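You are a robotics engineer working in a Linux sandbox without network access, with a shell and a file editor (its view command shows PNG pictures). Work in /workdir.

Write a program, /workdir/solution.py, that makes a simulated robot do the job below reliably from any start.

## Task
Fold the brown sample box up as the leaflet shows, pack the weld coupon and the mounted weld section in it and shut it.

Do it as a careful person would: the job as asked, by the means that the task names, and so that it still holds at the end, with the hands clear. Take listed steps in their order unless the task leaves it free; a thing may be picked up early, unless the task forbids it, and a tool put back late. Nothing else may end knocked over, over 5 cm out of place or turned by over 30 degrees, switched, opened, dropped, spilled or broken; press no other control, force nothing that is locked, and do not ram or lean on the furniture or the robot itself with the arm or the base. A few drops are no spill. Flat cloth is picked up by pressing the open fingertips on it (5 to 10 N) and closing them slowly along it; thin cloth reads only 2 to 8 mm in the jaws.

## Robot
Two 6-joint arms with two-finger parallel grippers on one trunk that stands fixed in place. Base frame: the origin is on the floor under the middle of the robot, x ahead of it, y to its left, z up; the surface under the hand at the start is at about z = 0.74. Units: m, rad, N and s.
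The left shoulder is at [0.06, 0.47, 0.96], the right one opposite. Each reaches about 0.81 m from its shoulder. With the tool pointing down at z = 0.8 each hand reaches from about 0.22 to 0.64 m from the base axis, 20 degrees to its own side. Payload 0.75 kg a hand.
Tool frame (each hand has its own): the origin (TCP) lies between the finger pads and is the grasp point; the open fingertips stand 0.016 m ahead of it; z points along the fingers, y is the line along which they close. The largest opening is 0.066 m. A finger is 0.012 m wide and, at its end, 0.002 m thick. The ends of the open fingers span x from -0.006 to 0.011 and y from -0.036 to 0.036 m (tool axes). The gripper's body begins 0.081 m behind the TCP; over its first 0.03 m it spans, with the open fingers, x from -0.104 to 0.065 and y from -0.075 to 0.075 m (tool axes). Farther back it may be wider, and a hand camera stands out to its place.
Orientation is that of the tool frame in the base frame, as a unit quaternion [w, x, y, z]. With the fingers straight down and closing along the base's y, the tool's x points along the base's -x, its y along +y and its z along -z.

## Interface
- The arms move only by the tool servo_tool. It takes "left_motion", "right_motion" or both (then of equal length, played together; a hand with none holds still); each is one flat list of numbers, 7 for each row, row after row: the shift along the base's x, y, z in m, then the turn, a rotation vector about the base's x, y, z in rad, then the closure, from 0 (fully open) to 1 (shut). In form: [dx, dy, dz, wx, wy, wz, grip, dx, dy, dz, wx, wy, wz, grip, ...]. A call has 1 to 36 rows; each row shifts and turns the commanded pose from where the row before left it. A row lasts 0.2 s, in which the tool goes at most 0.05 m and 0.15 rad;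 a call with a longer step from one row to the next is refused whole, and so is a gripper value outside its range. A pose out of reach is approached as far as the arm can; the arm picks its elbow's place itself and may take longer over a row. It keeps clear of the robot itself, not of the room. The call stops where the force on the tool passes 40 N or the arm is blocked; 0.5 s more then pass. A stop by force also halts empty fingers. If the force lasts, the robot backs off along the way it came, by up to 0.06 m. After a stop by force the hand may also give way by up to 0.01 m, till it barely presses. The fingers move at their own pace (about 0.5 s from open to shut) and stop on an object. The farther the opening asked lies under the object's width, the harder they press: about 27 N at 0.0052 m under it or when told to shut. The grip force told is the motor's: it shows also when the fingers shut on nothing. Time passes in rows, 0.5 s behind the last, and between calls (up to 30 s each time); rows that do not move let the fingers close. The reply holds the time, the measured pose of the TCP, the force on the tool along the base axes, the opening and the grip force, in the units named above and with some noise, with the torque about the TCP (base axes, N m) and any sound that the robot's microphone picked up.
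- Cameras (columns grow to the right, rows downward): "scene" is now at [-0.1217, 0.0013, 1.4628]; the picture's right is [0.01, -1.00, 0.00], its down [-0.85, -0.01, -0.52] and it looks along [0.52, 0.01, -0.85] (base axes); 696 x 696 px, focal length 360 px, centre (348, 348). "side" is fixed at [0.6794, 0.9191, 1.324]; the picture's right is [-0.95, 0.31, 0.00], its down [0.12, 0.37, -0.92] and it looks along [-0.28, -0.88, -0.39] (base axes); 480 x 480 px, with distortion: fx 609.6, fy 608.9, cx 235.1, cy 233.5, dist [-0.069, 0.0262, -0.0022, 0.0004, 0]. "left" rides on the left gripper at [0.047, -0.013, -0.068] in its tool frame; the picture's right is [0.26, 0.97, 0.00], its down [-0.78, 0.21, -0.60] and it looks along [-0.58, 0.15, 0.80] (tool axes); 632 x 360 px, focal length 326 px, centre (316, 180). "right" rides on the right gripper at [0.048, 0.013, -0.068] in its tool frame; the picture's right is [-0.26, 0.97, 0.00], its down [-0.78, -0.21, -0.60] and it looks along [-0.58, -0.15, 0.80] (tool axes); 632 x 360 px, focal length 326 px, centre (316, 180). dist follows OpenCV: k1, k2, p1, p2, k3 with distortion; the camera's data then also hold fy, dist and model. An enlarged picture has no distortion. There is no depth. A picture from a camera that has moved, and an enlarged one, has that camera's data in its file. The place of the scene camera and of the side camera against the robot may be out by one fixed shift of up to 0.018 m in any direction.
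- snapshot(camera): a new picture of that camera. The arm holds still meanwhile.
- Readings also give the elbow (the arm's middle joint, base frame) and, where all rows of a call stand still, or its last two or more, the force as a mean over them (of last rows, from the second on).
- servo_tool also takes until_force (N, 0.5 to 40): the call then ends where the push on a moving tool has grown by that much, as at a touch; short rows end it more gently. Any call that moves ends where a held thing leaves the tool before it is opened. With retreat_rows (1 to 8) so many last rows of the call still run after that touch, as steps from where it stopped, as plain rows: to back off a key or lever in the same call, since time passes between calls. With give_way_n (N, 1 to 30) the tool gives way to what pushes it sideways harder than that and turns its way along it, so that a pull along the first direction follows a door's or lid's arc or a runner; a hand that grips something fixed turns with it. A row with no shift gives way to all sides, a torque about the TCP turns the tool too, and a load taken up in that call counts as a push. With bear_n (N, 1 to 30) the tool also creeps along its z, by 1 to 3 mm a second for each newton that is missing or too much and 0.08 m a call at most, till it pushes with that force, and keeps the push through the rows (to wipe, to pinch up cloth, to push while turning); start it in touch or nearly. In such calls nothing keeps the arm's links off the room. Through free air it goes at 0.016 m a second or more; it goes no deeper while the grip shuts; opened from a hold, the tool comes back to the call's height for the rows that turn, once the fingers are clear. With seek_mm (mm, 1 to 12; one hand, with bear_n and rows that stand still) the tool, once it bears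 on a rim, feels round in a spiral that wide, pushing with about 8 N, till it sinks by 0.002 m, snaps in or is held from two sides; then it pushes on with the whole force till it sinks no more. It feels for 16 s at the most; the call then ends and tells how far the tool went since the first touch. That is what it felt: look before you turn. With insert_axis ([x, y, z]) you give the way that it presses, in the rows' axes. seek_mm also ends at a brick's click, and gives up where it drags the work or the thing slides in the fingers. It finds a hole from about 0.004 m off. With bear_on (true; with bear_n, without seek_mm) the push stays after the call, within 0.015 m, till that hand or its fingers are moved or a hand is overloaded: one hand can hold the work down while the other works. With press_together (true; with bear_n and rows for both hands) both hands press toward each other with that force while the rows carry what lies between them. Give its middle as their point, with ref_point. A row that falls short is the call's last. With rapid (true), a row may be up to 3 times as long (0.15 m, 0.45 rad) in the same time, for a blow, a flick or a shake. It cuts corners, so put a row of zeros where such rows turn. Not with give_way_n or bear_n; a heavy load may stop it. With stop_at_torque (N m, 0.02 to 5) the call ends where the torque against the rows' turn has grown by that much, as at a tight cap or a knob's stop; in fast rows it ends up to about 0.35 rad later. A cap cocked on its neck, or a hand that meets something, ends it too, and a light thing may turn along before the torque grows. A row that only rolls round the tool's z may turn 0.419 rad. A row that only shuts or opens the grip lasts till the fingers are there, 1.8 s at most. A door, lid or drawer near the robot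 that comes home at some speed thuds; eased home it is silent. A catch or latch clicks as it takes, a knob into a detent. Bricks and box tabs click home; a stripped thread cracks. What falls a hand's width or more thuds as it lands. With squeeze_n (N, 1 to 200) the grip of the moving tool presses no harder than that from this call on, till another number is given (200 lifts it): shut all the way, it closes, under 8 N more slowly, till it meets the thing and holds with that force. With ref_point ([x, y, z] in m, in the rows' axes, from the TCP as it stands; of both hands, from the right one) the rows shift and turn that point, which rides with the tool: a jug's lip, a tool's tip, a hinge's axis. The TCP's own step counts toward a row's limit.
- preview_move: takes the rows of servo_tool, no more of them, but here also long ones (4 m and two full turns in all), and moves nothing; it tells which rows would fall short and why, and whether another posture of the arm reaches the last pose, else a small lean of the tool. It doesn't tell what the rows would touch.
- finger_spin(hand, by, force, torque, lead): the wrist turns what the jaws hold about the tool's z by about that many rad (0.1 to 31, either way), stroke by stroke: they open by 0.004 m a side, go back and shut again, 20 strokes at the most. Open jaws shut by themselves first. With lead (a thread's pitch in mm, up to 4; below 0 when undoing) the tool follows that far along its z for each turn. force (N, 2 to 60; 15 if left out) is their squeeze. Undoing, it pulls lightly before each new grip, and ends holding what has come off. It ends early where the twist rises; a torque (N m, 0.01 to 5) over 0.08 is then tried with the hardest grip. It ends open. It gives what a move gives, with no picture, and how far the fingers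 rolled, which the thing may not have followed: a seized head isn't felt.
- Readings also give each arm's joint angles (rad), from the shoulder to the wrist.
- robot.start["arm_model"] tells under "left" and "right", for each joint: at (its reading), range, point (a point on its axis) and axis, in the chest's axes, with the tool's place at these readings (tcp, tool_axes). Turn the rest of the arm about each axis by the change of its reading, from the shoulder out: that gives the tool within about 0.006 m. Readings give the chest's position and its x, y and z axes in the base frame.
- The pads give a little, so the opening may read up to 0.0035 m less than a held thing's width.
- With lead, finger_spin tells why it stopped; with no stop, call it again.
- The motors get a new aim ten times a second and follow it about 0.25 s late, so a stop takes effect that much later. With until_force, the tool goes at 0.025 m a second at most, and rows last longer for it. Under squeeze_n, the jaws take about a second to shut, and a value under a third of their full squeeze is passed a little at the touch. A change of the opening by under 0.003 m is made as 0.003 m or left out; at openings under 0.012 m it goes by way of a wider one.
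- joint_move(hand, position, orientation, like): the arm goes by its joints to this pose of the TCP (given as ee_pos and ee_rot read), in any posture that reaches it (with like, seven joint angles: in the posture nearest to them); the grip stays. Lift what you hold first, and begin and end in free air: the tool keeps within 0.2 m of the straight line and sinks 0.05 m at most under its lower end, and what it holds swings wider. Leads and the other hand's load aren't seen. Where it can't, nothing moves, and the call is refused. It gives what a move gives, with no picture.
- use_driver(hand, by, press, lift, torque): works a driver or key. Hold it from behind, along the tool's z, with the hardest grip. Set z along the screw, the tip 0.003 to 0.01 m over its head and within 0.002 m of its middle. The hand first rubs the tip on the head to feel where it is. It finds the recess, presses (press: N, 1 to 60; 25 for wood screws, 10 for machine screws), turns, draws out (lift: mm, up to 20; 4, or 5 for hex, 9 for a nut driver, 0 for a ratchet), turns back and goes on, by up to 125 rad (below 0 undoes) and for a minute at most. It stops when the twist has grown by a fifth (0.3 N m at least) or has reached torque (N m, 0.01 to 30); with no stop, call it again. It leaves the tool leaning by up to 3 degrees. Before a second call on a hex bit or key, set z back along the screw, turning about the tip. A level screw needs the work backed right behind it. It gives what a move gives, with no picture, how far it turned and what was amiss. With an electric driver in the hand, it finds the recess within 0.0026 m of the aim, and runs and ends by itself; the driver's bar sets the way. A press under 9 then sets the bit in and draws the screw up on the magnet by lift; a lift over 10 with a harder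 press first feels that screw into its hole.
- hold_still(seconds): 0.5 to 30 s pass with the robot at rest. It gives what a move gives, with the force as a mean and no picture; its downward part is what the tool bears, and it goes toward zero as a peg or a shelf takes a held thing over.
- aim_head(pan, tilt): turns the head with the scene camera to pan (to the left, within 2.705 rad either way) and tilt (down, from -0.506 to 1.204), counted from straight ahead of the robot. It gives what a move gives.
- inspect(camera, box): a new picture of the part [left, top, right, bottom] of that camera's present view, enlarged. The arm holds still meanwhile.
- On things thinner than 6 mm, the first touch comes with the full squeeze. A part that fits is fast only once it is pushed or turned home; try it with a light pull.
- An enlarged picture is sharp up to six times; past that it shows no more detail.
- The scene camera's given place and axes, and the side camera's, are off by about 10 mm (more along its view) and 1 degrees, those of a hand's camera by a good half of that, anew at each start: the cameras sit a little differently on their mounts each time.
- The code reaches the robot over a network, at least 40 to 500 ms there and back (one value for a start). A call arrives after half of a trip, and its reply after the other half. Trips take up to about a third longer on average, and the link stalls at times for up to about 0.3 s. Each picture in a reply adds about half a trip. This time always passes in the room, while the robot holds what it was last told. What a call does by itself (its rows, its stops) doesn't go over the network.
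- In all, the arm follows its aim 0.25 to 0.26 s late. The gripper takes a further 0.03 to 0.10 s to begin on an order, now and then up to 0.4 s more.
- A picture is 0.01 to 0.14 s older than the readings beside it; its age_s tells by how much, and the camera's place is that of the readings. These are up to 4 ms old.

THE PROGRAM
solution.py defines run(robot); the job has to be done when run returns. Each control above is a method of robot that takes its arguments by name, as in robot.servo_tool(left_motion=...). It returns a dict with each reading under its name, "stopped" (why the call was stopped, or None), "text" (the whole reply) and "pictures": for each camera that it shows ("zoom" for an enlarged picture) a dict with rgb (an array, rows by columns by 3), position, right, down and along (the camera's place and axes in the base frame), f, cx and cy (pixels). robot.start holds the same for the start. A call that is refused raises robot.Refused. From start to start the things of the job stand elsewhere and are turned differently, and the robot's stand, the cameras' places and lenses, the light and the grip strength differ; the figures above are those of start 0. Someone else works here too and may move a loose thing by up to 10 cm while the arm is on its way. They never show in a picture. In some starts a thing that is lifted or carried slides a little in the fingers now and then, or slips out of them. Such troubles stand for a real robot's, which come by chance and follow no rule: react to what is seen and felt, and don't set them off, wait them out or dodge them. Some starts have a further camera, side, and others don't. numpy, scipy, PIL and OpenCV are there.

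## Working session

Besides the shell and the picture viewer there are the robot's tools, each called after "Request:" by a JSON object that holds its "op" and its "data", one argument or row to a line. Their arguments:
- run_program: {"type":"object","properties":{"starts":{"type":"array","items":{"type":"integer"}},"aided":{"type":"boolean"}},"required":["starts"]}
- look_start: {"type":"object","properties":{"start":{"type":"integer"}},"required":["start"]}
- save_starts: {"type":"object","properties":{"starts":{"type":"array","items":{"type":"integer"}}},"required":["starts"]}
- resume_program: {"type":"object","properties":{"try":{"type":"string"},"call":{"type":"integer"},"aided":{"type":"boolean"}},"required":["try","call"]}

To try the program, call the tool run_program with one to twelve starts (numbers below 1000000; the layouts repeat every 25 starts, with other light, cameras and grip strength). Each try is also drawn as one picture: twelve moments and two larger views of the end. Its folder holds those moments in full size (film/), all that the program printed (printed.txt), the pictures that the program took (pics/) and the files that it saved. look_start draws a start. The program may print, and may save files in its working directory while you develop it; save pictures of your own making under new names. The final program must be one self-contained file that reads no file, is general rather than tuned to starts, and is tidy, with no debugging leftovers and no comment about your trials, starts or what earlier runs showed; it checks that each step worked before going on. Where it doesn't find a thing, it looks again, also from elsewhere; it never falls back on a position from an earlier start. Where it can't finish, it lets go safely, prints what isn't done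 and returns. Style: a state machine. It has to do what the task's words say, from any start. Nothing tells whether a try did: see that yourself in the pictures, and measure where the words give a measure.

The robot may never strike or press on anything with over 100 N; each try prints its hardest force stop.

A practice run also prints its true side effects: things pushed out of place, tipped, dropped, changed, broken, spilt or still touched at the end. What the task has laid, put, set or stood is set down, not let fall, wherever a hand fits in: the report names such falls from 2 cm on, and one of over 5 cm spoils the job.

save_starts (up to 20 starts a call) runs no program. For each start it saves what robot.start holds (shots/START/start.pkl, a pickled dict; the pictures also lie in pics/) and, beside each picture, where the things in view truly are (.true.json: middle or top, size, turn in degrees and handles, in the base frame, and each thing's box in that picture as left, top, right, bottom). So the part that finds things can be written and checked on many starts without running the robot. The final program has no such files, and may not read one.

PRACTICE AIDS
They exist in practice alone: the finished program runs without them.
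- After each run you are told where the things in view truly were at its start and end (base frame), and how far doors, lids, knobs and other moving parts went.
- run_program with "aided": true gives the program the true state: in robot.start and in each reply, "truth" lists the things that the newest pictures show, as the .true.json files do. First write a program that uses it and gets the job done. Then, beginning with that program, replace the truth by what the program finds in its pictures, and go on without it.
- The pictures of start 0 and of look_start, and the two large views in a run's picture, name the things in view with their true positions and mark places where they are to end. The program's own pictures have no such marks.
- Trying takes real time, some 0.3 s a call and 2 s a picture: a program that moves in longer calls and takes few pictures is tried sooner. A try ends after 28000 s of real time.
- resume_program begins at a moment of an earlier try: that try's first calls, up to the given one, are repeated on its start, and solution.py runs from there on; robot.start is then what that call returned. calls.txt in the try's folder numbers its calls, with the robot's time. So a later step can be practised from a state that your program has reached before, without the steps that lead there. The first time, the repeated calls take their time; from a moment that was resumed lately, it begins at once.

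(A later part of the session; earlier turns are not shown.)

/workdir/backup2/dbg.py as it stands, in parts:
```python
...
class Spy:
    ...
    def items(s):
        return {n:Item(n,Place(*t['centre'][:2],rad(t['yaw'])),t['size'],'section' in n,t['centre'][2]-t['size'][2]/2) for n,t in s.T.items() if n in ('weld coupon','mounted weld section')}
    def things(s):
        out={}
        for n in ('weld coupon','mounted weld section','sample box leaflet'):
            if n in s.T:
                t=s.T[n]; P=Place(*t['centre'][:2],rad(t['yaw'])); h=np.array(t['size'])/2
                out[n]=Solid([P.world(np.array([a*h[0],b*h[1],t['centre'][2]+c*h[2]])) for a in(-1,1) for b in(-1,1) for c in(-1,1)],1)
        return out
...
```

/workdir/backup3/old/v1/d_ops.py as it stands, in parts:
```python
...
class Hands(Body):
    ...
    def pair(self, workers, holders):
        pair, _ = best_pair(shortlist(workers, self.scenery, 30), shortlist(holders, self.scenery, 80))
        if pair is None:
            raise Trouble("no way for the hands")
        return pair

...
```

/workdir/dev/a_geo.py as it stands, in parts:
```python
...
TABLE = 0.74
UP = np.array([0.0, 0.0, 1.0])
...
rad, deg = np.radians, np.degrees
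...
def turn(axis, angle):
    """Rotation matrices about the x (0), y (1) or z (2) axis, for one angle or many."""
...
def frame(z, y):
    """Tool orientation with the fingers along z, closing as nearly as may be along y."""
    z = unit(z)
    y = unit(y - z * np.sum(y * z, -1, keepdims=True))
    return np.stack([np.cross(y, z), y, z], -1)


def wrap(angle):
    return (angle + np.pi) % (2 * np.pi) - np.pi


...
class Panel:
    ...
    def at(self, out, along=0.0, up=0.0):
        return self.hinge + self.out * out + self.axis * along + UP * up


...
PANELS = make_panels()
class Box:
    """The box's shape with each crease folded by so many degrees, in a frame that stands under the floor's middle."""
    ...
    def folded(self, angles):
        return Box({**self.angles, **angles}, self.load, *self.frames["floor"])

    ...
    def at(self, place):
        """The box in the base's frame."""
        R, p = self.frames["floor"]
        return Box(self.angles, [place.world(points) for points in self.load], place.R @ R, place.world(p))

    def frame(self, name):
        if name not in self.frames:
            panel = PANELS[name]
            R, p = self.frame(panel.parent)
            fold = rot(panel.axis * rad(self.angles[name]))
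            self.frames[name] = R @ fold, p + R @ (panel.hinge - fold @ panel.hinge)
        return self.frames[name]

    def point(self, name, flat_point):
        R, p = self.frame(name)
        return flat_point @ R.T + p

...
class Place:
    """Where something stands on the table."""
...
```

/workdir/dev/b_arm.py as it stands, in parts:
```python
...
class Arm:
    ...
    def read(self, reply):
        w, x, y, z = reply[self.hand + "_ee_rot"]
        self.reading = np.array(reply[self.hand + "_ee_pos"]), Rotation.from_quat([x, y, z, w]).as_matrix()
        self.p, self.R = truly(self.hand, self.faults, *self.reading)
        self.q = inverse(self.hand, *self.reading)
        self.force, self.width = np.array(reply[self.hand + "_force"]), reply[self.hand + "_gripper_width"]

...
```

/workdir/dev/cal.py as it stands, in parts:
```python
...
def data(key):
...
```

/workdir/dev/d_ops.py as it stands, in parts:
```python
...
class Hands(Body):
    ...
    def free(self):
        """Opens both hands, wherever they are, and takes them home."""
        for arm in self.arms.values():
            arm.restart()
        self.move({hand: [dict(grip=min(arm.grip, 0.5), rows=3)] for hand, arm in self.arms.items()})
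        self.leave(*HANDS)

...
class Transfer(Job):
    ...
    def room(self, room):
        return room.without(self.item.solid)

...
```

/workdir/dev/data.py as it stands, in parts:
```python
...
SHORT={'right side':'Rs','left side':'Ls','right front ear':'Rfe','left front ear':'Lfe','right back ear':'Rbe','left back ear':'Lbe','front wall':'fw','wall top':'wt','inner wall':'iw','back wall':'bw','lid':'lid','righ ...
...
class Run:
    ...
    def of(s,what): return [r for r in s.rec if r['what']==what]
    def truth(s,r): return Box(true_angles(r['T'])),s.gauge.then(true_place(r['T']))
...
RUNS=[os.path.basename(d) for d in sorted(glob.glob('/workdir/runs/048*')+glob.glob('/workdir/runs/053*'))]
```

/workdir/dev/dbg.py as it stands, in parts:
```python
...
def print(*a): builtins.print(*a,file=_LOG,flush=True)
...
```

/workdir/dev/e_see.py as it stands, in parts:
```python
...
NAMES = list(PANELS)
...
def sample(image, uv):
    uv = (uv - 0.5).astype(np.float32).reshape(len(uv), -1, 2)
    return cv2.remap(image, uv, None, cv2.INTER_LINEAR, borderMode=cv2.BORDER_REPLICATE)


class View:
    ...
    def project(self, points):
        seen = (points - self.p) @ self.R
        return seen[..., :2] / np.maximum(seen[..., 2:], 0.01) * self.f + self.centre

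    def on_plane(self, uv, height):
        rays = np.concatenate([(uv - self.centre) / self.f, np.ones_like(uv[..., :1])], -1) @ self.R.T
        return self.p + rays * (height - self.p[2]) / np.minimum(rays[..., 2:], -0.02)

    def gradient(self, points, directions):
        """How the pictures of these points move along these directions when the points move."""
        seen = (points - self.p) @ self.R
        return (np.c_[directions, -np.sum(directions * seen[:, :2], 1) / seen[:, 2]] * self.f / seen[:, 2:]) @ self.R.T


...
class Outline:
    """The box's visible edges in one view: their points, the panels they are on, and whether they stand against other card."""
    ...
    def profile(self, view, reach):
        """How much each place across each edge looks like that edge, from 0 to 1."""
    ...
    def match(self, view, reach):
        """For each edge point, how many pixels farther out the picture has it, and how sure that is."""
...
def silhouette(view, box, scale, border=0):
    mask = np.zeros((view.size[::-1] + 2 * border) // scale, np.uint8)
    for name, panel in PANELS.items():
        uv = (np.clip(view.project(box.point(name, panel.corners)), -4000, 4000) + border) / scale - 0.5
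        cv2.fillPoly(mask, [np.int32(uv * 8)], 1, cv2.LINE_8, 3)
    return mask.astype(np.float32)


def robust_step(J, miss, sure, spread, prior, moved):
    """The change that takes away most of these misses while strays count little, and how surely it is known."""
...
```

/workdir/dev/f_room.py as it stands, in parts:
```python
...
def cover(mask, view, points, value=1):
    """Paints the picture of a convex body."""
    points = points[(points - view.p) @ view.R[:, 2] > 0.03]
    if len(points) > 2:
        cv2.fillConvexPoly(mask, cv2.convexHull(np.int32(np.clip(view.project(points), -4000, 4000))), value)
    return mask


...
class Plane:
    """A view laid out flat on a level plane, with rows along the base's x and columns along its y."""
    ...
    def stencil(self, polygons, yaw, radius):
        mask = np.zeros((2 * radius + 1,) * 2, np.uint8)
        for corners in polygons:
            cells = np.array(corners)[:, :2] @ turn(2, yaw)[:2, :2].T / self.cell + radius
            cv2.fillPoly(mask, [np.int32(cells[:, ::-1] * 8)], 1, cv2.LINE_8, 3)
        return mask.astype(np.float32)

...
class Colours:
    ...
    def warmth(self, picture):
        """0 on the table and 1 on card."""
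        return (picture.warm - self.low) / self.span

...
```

View /tmp/a.png

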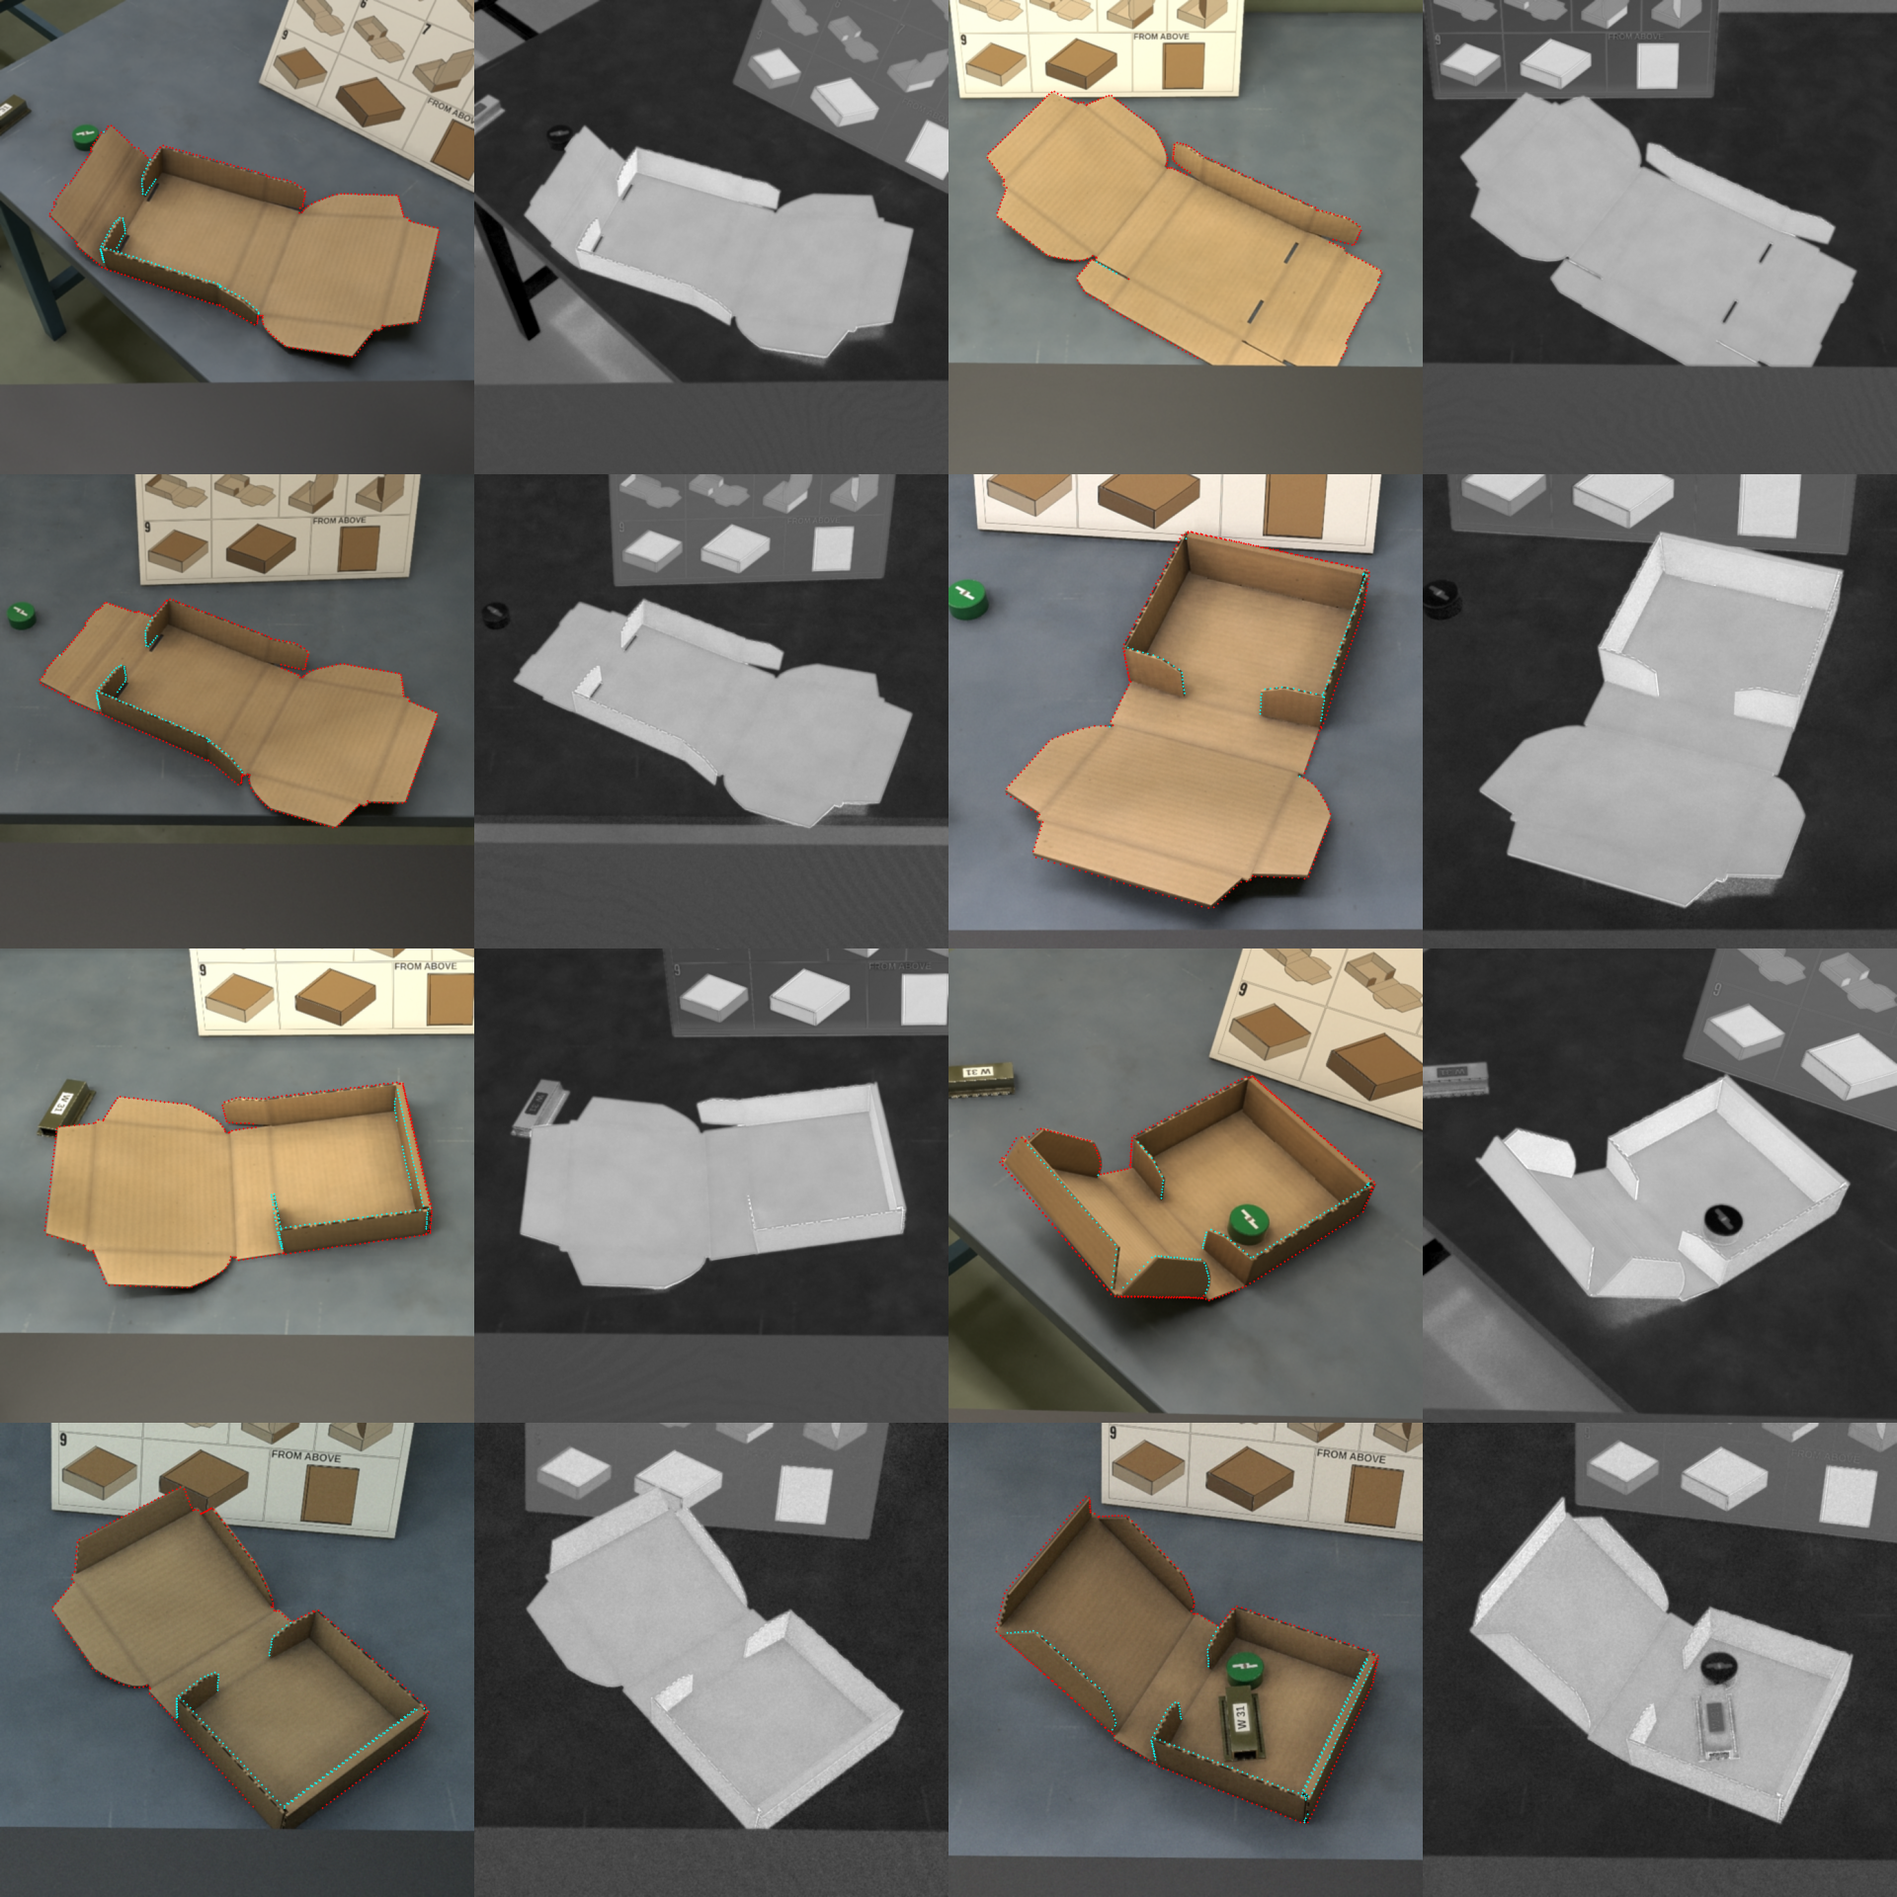

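```bash
cd /workdir/dev; cat g_cal.py | sed -n 1,75p; cat > h_box.py <<'EOF'


# ---------------------------------------------------------------- fitting the folded box to a picture

CREASES = NAMES[1:]
TRAY = ("front wall", "wall top", "inner wall", "right side", "left side", "right front ear", "left front ear")
SWING = {"back wall": (0, 92), "lid": (0, 98), "front wall": (0, 92), "wall top": (0, 100), "inner wall": (0, 105)}


def hangs_on(name, crease):
    return name == crease or name != "floor" and hangs_on(PANELS[name].parent, crease)


MOVED_BY = np.array([[hangs_on(name, crease) for crease in CREASES] for name in NAMES])


class Fit:
    """The evidence in one view for where the box stands and how it is folded."""

    def __init__(self, view, colours, room):
        self.view, self.colours = view, colours
        most = np.ones_like(view.hidden)
        for thing in room.things[1:]:
            cover(most, view, thing.corners, 0)
        self.card = np.float32(np.minimum(np.clip(4 * colours.warmth(view) - 2.8, -1, 1), most) * (view.hidden < 0.01))
        self.coarse = cv2.resize(self.card, view.size // 2, interpolation=cv2.INTER_AREA)

    def search(self, box, guesses):
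        """The place, with the turn of one of these guesses and not far from it, where the box covers the most card."""
        view, plane = self.view, Plane(self.view, cell=0.005)
        card, best = sample(self.card, view.project(np.dstack([plane.xy, np.full(plane.known.shape, TABLE)]))) * plane.known, (-np.inf, None)
        for guess in guesses:
            there = box.at(guess)
            shadow = [view.on_plane(view.project(there.point(name, panel.corners)), TABLE) - guess.p for name, panel in PANELS.items()]
            score = cv2.filter2D(card, -1, plane.stencil(shadow, 0, 90), borderType=cv2.BORDER_CONSTANT)
            score -= 400 * np.linalg.norm(plane.xy - guess.p[:2], axis=-1)
            cell = np.unravel_index(score.argmax(), score.shape)
            best = max(best, (score[cell], Place(*plane.xy[cell], guess.yaw)), key=lambda pair: pair[0])
        return best[1]

    def score(self, box, place):
        """The card that the box covers, and the edges that it explains."""
        view, box = self.view, box.at(place)
        pixel = np.linalg.norm(view.p - place.p - UP * TABLE) / view.f
        covered = np.sum(silhouette(view, box, 2) * self.coarse) * (2 * pixel) ** 2 / 2e-5
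        return covered + 3 * np.sum(Outline(view, box).profile(view, 2).max(1, initial=0) - 0.2)

    def scan(self, box, place, name, toll):
        """The box with this crease at whatever angle fits best, if that gains more than the toll."""
        now, (low, high) = box.angles[name], SWING.get(name, (-45 if "ear" in name else 0, 130))
        step = 2.5 if name in ("lid", "back wall") else 5
        angles = [a for a in np.arange(low, high, step) if abs(a - now) > step]
        scores = [self.score(box.folded({name: a}), place) - toll * (1 + min(1, abs(a - now) / 30)) for a in angles]
        return box.folded({name: angles[np.argmax(scores)]}) if max(scores) > self.score(box, place) else box

    def refine(self, box, place, reaches, play):
        """Draws the box's edges onto those in the picture; each crease has about so many degrees of play."""
        fixed = [name in TRAY and box.rolled or name == "back wall" and box.angles[name] < 3 for name in CREASES]
        prior, moved = np.diag(np.r_[0.02, 0.02, 0.15, rad(np.where(fixed, 0.001, play))] ** -2), np.zeros(3 + len(CREASES))
        for reach in reaches:
            there = box.at(place)
            outline = Outline(self.view, there)
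            miss, sure = outline.match(self.view, reach)
            slope = self.view.gradient(outline.points, outline.normal)
            pivots = [(UP, place.p)] + [(there.frame(n)[0] @ PANELS[n].axis, there.point(n, PANELS[n].hinge)) for n in CREASES]
            J = np.c_[slope[:, :2], np.transpose([np.sum(slope * np.cross(axis, outline.points - at), 1) for axis, at in pivots])]
            J[:, 3:] *= MOVED_BY[outline.panel]
            step = robust_step(J, miss, sure, np.where(outline.free, 1, 1.8) * (1 + reach / 6), prior, moved)[0]
            place, moved = Place(*(np.r_[place.p[:2], place.yaw] + step[:3])), moved + step
            box = box.folded({name: box.angles[name] + change for name, change in zip(CREASES, deg(step[3:]))})
        return box, place

    def agreement(self, box, place):
        """The share of the box's free edges that the picture shows where they should be."""
        outline = Outline(self.view, box.at(place))
        return np.sum(outline.profile(self.view, 3).max(1, initial=0)[outline.free] > 0.2) / max(40, outline.free.sum())

    def best(self, starts, changing):
        """The shape and the place that fit best, beginning with each of these in turn."""
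        found = []
        for box, place in starts:
            box, place = self.refine(box, place, (12, 8, 5), 0.3)
            for name in changing:
                box = self.scan(box, place, name, 1)
            found.append(self.refine(box, place, (8, 5), 3))
        box, place = max(found, key=lambda pair: self.score(*pair))
        for name in CREASES:
            box = self.scan(box, place, name, 1 if name in changing else 5)
        return self.refine(box, place, (6, 4, 4), 3)


def hypotheses(before, after):
    """The shapes that a job may have left, and the creases that it may have changed."""
    changed = [name for name in CREASES if abs(after.angles[name] - before.angles[name]) > 5]
    halfway = before.folded({name: (before.angles[name] + after.angles[name]) / 2 for name in changed})
    changing = [name for name in CREASES if name in changed or "ear" in name and PANELS[name].parent in changed and not after.rolled]
    return [after, before, halfway][:max(1, min(3, 1 + len(changed)))], changing


def guesses_along(way):
    """Places along a way, and at its ends turned a little either way."""
    return [Place(*place.p[:2], place.yaw + swing) for place in way
            for swing in rad(np.arange(-24, 25, 4) if place in (way[0], way[-1]) else (-3, 0, 3))]
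EOF
cat > t_box.py <<'EOF'
"""t_box.py RUNS: chained box fits against truth"""
exec(open('/workdir/dev/data.py').read())
E=[]
for name in sys.argv[1:]:
    name=[r for r in RUNS if r.endswith(name) or r==name][-1] if not name.startswith('0') else name
    R=Run(name); prev=None; t0=time.process_time(); B=R.of('box')
    for k,r in enumerate(B):
        before,after=Box(r['before']),Box(r['after']); way=[Place(*p) for p in r['way']]
        if prev is not None:
            after=prev.folded({n:a for n,a in r['after'].items() if abs(a-r['before'][n])>1e-6}); before=prev
        wide=Fit(R.view(r['n']+1),R.colours,R.room); near=Fit(R.view(r['n']),R.colours,R.room)
        shapes,changing=hypotheses(before,after); G=guesses_along(way)
        starts=[(b,wide.search(b,G)) for b in shapes]
        b,P=near.best(starts,changing); prev=b
        tb,tP=R.truth(r); d=tP.of(P); e={n:b.angles[n]-tb.angles[n] for n in CREASES}; ag=near.agreement(b,P)
        E.append([d.p[0]*1000,d.p[1]*1000,deg(wrap(d.yaw)),*e.values(),ag])
        bad={SHORT[n]:f'{b.angles[n]:.0f}/{tb.angles[n]:.0f}' for n in CREASES if abs(e[n])>(2.5 if n in('lid','back wall') else 6) and not (tb.rolled and n in TRAY and b.rolled)}
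        if bad or np.hypot(*d.p[:2])>0.003 or abs(wrap(d.yaw))>0.02 or ag<0.8: print(name,k,r['n'],f'd=({d.p[0]*1000:.1f},{d.p[1]*1000:.1f},{deg(wrap(d.yaw)):.1f}) ag={ag:.2f}',' '.join(f'{a}={v}' for a,v in bad.items()),flush=True)
    print(name,len(B),'looks',f'{(time.process_time()-t0)/len(B):.1f}s each')
E=np.array(E); print(*[f'{n}:{m:.1f}+-{s:.1f}' for n,m,s in zip(['x','y','yaw',*[SHORT[n] for n in CREASES]],E.mean(0),E.std(0))],'min ag',E[:,-1].min().round(2))
EOF
python3 t_box.py 053_start22 > /tmp/b1.txt 2>&1 & python3 t_box.py 053_start15 > /tmp/b2.txt 2>&1; wait; cat /tmp/b1.txt /tmp/b2.txt
```

```text
# ---------------------------------------------------------------- calibrating cameras and arms on the flat blank

MOUNT_SPREAD = np.r_[[0.007] * 3, [rad(0.45)] * 3]
SCENE_SPREAD = np.r_[[0.014] * 3, [rad(1.0)] * 3]
FAULT_SPREAD = np.r_[rad([0.8, 1.3, 1.2, 2.0, 2.0, 3.0]), 0.006, 0.003, 0.003, rad([0.5, 0.5]), [0.0008] * 3, [rad(0.2)] * 3]
REPEATS_WITHIN = np.r_[[0.0004] * 3, [0.001] * 3]


def finger_mask(pictures):
    """The fingers are what stays dark in all of a hand camera's pictures."""
    grey = np.percentile([picture["rgb"].mean(2) for picture in pictures], 75, axis=0).astype(np.float32)
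    grey = cv2.resize(grey, None, fx=2, fy=2)
    level = cv2.threshold(np.uint8(grey), 0, 1, cv2.THRESH_OTSU)[0]
    low, high = cv2.erode(grey, np.ones((15, 15))), cv2.dilate(grey, np.ones((15, 15)))
    return np.uint8(np.where((low < level) & (high > 1.6 * low + 5), grey < (low + high) / 2, grey < min(level, 0.55 * np.percentile(grey, 70))))


def fit_mount(view, reading, mask):
    """The hand camera's place and axes in the tool's frame, from the outline of the open fingers."""
    p, R = (view.p - reading[0]) @ reading[1], reading[1].T @ view.R
    contours = sorted(cv2.findContours(mask, cv2.RETR_EXTERNAL, cv2.CHAIN_APPROX_NONE)[0], key=cv2.contourArea)[-2:]
    outlines = {}
    for side, contour in zip((-1, 1), sorted(contours, key=lambda c: c[:, 0, 0].mean())):
        uv = (contour[:, 0] + 0.5) / 2
        off_tip = np.linalg.norm(uv - uv[np.argmax(uv @ [-side, -1])], axis=1)
        hull = ConvexHull(uv[off_tip < 150]).equations
        outlines[side] = uv[(off_tip < 115) & ((uv @ hull[:, :2].T + hull[:, 2]).max(1) > -1.5)][::3]

    def misses(x):
        parts = [x / MOUNT_SPREAD]
        for side, uv in outlines.items():
            seen = (FINGER_END[side] - p - x[:3]) @ R @ rot(x[3:])
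            hull = ConvexHull(seen[:, :2] / seen[:, 2:] * view.f + view.centre).equations
            parts.append((uv @ hull[:, :2].T + hull[:, 2]).max(1) + 0.25)
        return np.concatenate(parts)

    fit = least_squares(misses, np.zeros(6), loss="soft_l1", x_scale=MOUNT_SPREAD)
    if len(outlines) < 2 or np.median(abs(fit.fun)) > 0.7:
        raise Trouble("a hand camera does not show its fingers clearly")
    return p + fit.x[:3], R @ rot(fit.x[3:])


def shift_onto_card(view, box, card, reach, scale=4):
    """By how many pixels the picture has the box away from where it is expected, and how well it fits there."""
    small = cv2.resize((card * (1 - view.hidden)).astype(np.float32), tuple(view.size // scale), interpolation=cv2.INTER_AREA)
    score = cv2.matchTemplate(silhouette(view, box, scale, reach), small, cv2.TM_CCORR)
    row, column = np.unravel_index(score.argmax(), score.shape)
    return reach - scale * np.array([column, row]), score.max()


def locate_camera(view, blank, reaches):
    """Moves the view's camera to where the blank's outline fits; returns how surely, and the share of the outline that fits."""
    moved, prior = np.zeros(6), np.diag(np.r_[[0.03] * 3, [0.08] * 3] ** -2.0)
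    for reach in reaches:
        outline = Outline(view, blank)
        if len(outline.points) < 20:
            return np.zeros((6, 6)), 0
        miss, sure = outline.match(view, reach)
        G = view.gradient(outline.points, outline.normal)
        J = -np.c_[G, np.cross(outline.points - view.p, G)]
        step, information = robust_step(J, miss, sure * outline.free, max(0.7, reach / 4), prior, moved)
        moved, view.p, view.R = moved + step, view.p + step[:3], rot(step[3:]) @ view.R
    return information - prior, np.mean((abs(miss - J @ step) < 1.5)[outline.free] & (sure[outline.free] > 0.3))


class Sighting:
    """One view of the flat blank, and what it tells of its camera's pose in the blank's frame."""

    def __init__(self, view, hand=None, reading=None, mount=None):
        self.view, self.hand, self.reading, self.mount = view, hand, reading, mount
        self.given, self.weight, self.found = (view.p, view.R), np.zeros((6, 6)), (view.p, view.R)

    def expected(self, x):
053_start22 0 65 d=(0.2,0.4,0.1) ag=0.98 Rs=9/0
053_start22 1 82 d=(0.5,-0.3,-0.3) ag=0.99 Rs=9/0
053_start22 2 110 d=(1.3,-0.0,-0.2) ag=0.98 Rs=9/0
053_start22 3 120 d=(1.1,-0.1,-0.2) ag=0.99 Rs=9/0
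053_start22 4 139 d=(1.0,-0.1,-0.2) ag=0.98 Rs=8/0
053_start22 5 158 d=(1.0,-0.1,-0.2) ag=0.98 Rs=8/0
053_start22 7 212 d=(0.3,0.6,-0.4) ag=0.99 Rw=-6/0
053_start22 8 222 d=(0.2,0.6,-0.2) ag=0.98 Rw=-8/0
053_start22 9 233 d=(0.1,1.0,0.0) ag=0.98 Rw=-7/0
053_start22 10 245 d=(-0.0,1.1,-0.1) ag=0.98 Rw=-7/0
053_start22 11 282 d=(-0.0,0.9,-0.3) ag=0.99 Rw=-8/0
053_start22 12 300 d=(-0.1,1.0,-0.0) ag=0.98 Rw=-8/0
053_start22 13 310 d=(-0.0,0.3,-0.1) ag=0.99 Rw=-9/0
053_start22 14 329 d=(0.1,0.5,-0.3) ag=1.00 Rw=-8/0
053_start22 15 366 d=(0.0,0.7,-0.3) ag=1.00 Rw=-8/0
053_start22 16 395 d=(0.8,0.2,-0.3) ag=0.99 Rw=-7/0
053_start22 17 406 d=(0.2,-0.2,-0.3) ag=0.99 Rw=-8/0
053_start22 18 427 d=(1.0,-0.0,-0.1) ag=0.98 Rw=-7/0
053_start22 19 439 d=(0.5,-0.4,-0.0) ag=1.00 wt=35/78 Lfe=100/90 Lw=-8/0
053_start22 20 450 d=(-0.1,-2.1,-0.1) ag=0.99 Lw=-6/0
053_start22 22 478 d=(-0.2,-1.4,-0.1) ag=1.00 wt=31/78
053_start22 23 515 d=(0.1,-1.2,-0.1) ag=1.00 wt=31/79 iw=107/100 lid=15/18 Rfe=80/90
053_start22 24 529 d=(0.1,-1.5,-0.1) ag=1.00 wt=31/79 iw=111/100 lid=15/18 Rfe=81/90
053_start22 25 543 d=(-0.0,-1.4,-0.2) ag=1.00 wt=31/79 iw=115/100 lid=15/18 Rfe=81/90
053_start22 26 577 d=(0.1,-0.9,-0.2) ag=1.00 wt=31/79 iw=119/100 lid=15/18 Rfe=81/90
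053_start22 27 588 d=(-0.1,0.2,-0.2) ag=0.90 wt=45/79 iw=119/100
053_start22 28 621 d=(-0.1,0.4,-0.3) ag=0.93 wt=46/79 iw=119/100
053_start22 30 656 d=(-1.3,-0.3,-0.3) ag=0.99 bw=21/24 lid=25/22
Traceback (most recent call last):
  File "/workdir/dev/t_box.py", line 14, in <module>
    b,P=near.best(starts,changing); prev=b
        ~~~~~~~~~^^^^^^^^^^^^^^^^^
  File "h_box.py", line 84, in best
    box = self.scan(box, place, name, 1)
  File "h_box.py", line 53, in scan
    scores = [self.score(box.folded({name: a}), place) - toll * (1 + min(1, abs(a - now) / 30)) for a in angles]
              ~~~~~~~~~~^^^^^^^^^^^^^^^^^^^^^^^^^^^^^^
  File "h_box.py", line 46, in score
    return covered + 3 * np.sum(Outline(view, box).profile(view, 2).max(1, initial=0) - 0.2)
                                ~~~~~~~~~~~~~~~~~~~~~~~~~~^^^^^^^^^
  File "e_see.py", line 112, in profile
    warm, light, hidden = (sample(image, uv) for image in (view.warm, view.light, view.hidden))
    ^^^^^^^^^^^^^^^^^^^
  File "e_see.py", line 112, in <genexpr>
    warm, light, hidden = (sample(image, uv) for image in (view.warm, view.light, view.hidden))
                           ~~~~~~^^^^^^^^^^^
  File "e_see.py", line 16, in sample
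    uv = (uv - 0.5).astype(np.float32).reshape(len(uv), -1, 2)
ValueError: cannot reshape array of size 0 into shape (0,newaxis,2)
053_start15 2 112 d=(-0.4,-0.3,0.2) ag=0.95 Lfe=9/0
053_start15 3 148 d=(-0.2,-0.3,0.2) ag=0.99 Lfe=8/0
053_start15 6 218 d=(-1.3,-0.2,0.1) ag=0.99 Rw=-6/0
053_start15 7 229 d=(-0.4,-1.2,0.1) ag=0.99 Rw=-6/0
053_start15 10 314 d=(-0.2,-1.1,0.2) ag=0.94 wt=19/78 iw=5/100 Rfe=98/90
053_start15 11 335 d=(-0.2,-0.7,0.1) ag=0.94 wt=19/79 iw=6/100 Rfe=98/90
053_start15 12 345 d=(0.5,-0.2,0.4) ag=0.95 wt=29/79 iw=4/100 Rfe=82/90
053_start15 13 357 d=(0.2,-1.3,0.3) ag=0.94 wt=10/79 iw=5/100
053_start15 14 378 d=(-0.1,-1.1,0.5) ag=0.93 wt=4/79 iw=6/100
053_start15 15 389 d=(1.1,-0.0,0.4) ag=0.98 wt=31/79 iw=3/100 Rfe=82/90
053_start15 16 426 d=(1.3,-0.2,0.4) ag=0.96 wt=31/79 iw=0/100 Rfe=80/90
053_start15 17 439 d=(0.7,0.8,0.1) ag=0.98 wt=91/79 iw=0/100 Rfe=82/90
053_start15 18 475 d=(0.2,1.5,0.0) ag=0.99 wt=92/79 iw=0/100 Rfe=82/90
053_start15 19 487 d=(1.5,0.6,0.3) ag=1.00 wt=33/79 Rfe=81/90
053_start15 20 521 d=(1.5,-0.3,0.4) ag=1.00 wt=30/79 lid=16/19 Rfe=81/90
053_start15 21 532 d=(1.4,0.1,0.7) ag=0.99 wt=35/79 iw=107/100 Rfe=80/90
053_start15 22 554 d=(1.4,-0.0,0.4) ag=1.00 wt=37/80 iw=111/100 bw=19/23 lid=26/22 Rfe=80/90 Lfe=83/90
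053_start15 23 565 d=(0.8,0.1,0.3) ag=0.99 wt=41/80 iw=45/99 bw=19/22 lid=26/22 Rfe=82/90
053_start15 24 582 d=(1.0,0.2,0.2) ag=1.00 wt=40/80 iw=46/99 bw=19/22 lid=26/22 Rfe=82/90
053_start15 25 595 d=(1.0,0.0,0.2) ag=0.99 wt=41/80 iw=45/99 bw=19/22 lid=26/22 Rfe=82/90
053_start15 26 615 d=(0.9,0.1,0.2) ag=1.00 wt=39/80 iw=46/99 bw=19/22 lid=26/22 Rfe=82/90
053_start15 27 628 d=(0.5,0.2,0.3) ag=1.00 wt=19/80 Rfe=83/90
053_start15 28 669 d=(1.0,0.6,0.3) ag=0.99 bw=85/88 fl=79/85 Rw=89/98 Lw=125/92
053_start15 29 674 d=(1.1,0.9,0.2) ag=0.98 bw=84/88 fl=76/85 Rw=86/98 Lw=125/92
053_start15 30 looks 2.5s each
x:0.3+-0.8 y:-0.2+-0.7 yaw:0.2+-0.2 fw:0.0+-1.4 wt:-26.0+-27.5 iw:-33.4+-46.1 bw:-0.3+-1.8 lid:0.2+-1.9 fl:-0.5+-2.8 Rs:0.6+-1.9 Rfe:-4.1+-5.0 Rbe:-0.3+-1.4 Rw:-1.9+-3.4 Ls:-0.6+-2.1 Lfe:-2.2+-4.0 Lbe:-1.1+-2.0 Lw:0.9+-8.8 min ag 0.93
```

```bash
cd /workdir/dev; ls -la; wc -l [a-j]_*.py
```

```text
total 500
drwxr-xr-x  3 agent agent  4096 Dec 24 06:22 .
drwxr-xr-x 11 agent agent  4096 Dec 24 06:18 ..
-rw-r--r--  1 agent agent 14563 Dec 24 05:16 a_geo.py
-rw-r--r--  1 agent agent  9009 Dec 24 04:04 b_arm.py
-rw-r--r--  1 agent agent  6923 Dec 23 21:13 base.py
-rw-r--r--  1 agent agent 15074 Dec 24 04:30 c_plan.py
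-rw-r--r--  1 agent agent  2804 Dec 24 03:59 cal.py
-rw-r--r--  1 agent agent 36282 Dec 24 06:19 d_ops.py
-rw-r--r--  1 agent agent  2860 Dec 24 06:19 data.py
-rw-r--r--  1 agent agent  4649 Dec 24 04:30 dbg.py
-rw-r--r--  1 agent agent   706 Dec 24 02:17 e13.py
-rw-r--r--  1 agent agent   540 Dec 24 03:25 e14.py
-rw-r--r--  1 agent agent   310 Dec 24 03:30 e15.py
-rw-r--r--  1 agent agent  7581 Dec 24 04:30 e_see.py
-rw-r--r--  1 agent agent   331 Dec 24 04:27 ed.py
-rw-r--r--  1 agent agent  6508 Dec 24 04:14 f_room.py
-rw-r--r--  1 agent agent  2237 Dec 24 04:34 fake.py
-rw-r--r--  1 agent agent  2597 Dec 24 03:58 fing.py
-rwxr-xr-x  1 agent agent   231 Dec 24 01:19 fk.sh
-rw-r--r--  1 agent agent  6970 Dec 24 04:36 g_cal.py
-rw-r--r--  1 agent agent  6062 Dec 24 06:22 h_box.py
-rw-r--r--  1 agent agent  4458 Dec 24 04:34 i_eyes.py
-rw-r--r--  1 agent agent  9426 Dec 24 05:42 j_main.py
-rw-r--r--  1 agent agent  2326 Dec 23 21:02 kin.py
-rwxr-xr-x  1 agent agent   375 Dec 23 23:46 last.sh
-rw-r--r--  1 agent agent  1827 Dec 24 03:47 lib.py
-rwxr-xr-x  1 agent agent   104 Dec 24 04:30 mk.sh
-rw-r--r--  1 agent agent  1402 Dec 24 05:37 mkres.py
-rw-r--r--  1 agent agent   735 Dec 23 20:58 mont.py
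drwxr-xr-x  3 agent agent  4096 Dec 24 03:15 old
-rw-r--r--  1 agent agent  1188 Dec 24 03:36 p1.py
-rw-r--r--  1 agent agent  1276 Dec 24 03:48 p2.py
-rw-r--r--  1 agent agent  3297 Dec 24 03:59 pnp.py
-rw-r--r--  1 agent agent 99370 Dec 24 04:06 rooms.pkl
-rw-r--r--  1 agent agent 99136 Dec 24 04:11 rooms2.pkl
-rw-r--r--  1 agent agent  2069 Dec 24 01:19 scan.py
-rw-r--r--  1 agent agent   591 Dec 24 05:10 sum.py
-rw-r--r--  1 agent agent  1655 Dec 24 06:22 t_box.py
-rw-r--r--  1 agent agent  1970 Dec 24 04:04 t_cal.py
-rw-r--r--  1 agent agent  2137 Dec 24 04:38 t_plan.py
-rw-r--r--  1 agent agent  1744 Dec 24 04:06 t_room.py
-rw-r--r--  1 agent agent   549 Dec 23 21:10 tools.py
-rw-r--r--  1 agent agent   752 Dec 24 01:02 top.py
-rw-r--r--  1 agent agent  1607 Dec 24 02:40 why.py
-rw-r--r--  1 agent agent  2624 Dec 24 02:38 x_common.py
-rw-r--r--  1 agent agent  1020 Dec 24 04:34 x_fake.py
-rw-r--r--  1 agent agent  6430 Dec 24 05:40 x_resume.py
-rw-r--r--  1 agent agent   358 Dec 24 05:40 x_tmp.py
-rw-r--r--  1 agent agent  1276 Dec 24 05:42 x_truth.py
   349 a_geo.py
   186 b_arm.py
   271 c_plan.py
   650 d_ops.py
   141 e_see.py
   130 f_room.py
   133 g_cal.py
   103 h_box.py
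    90 i_eyes.py
   216 j_main.py
  2269 total
```

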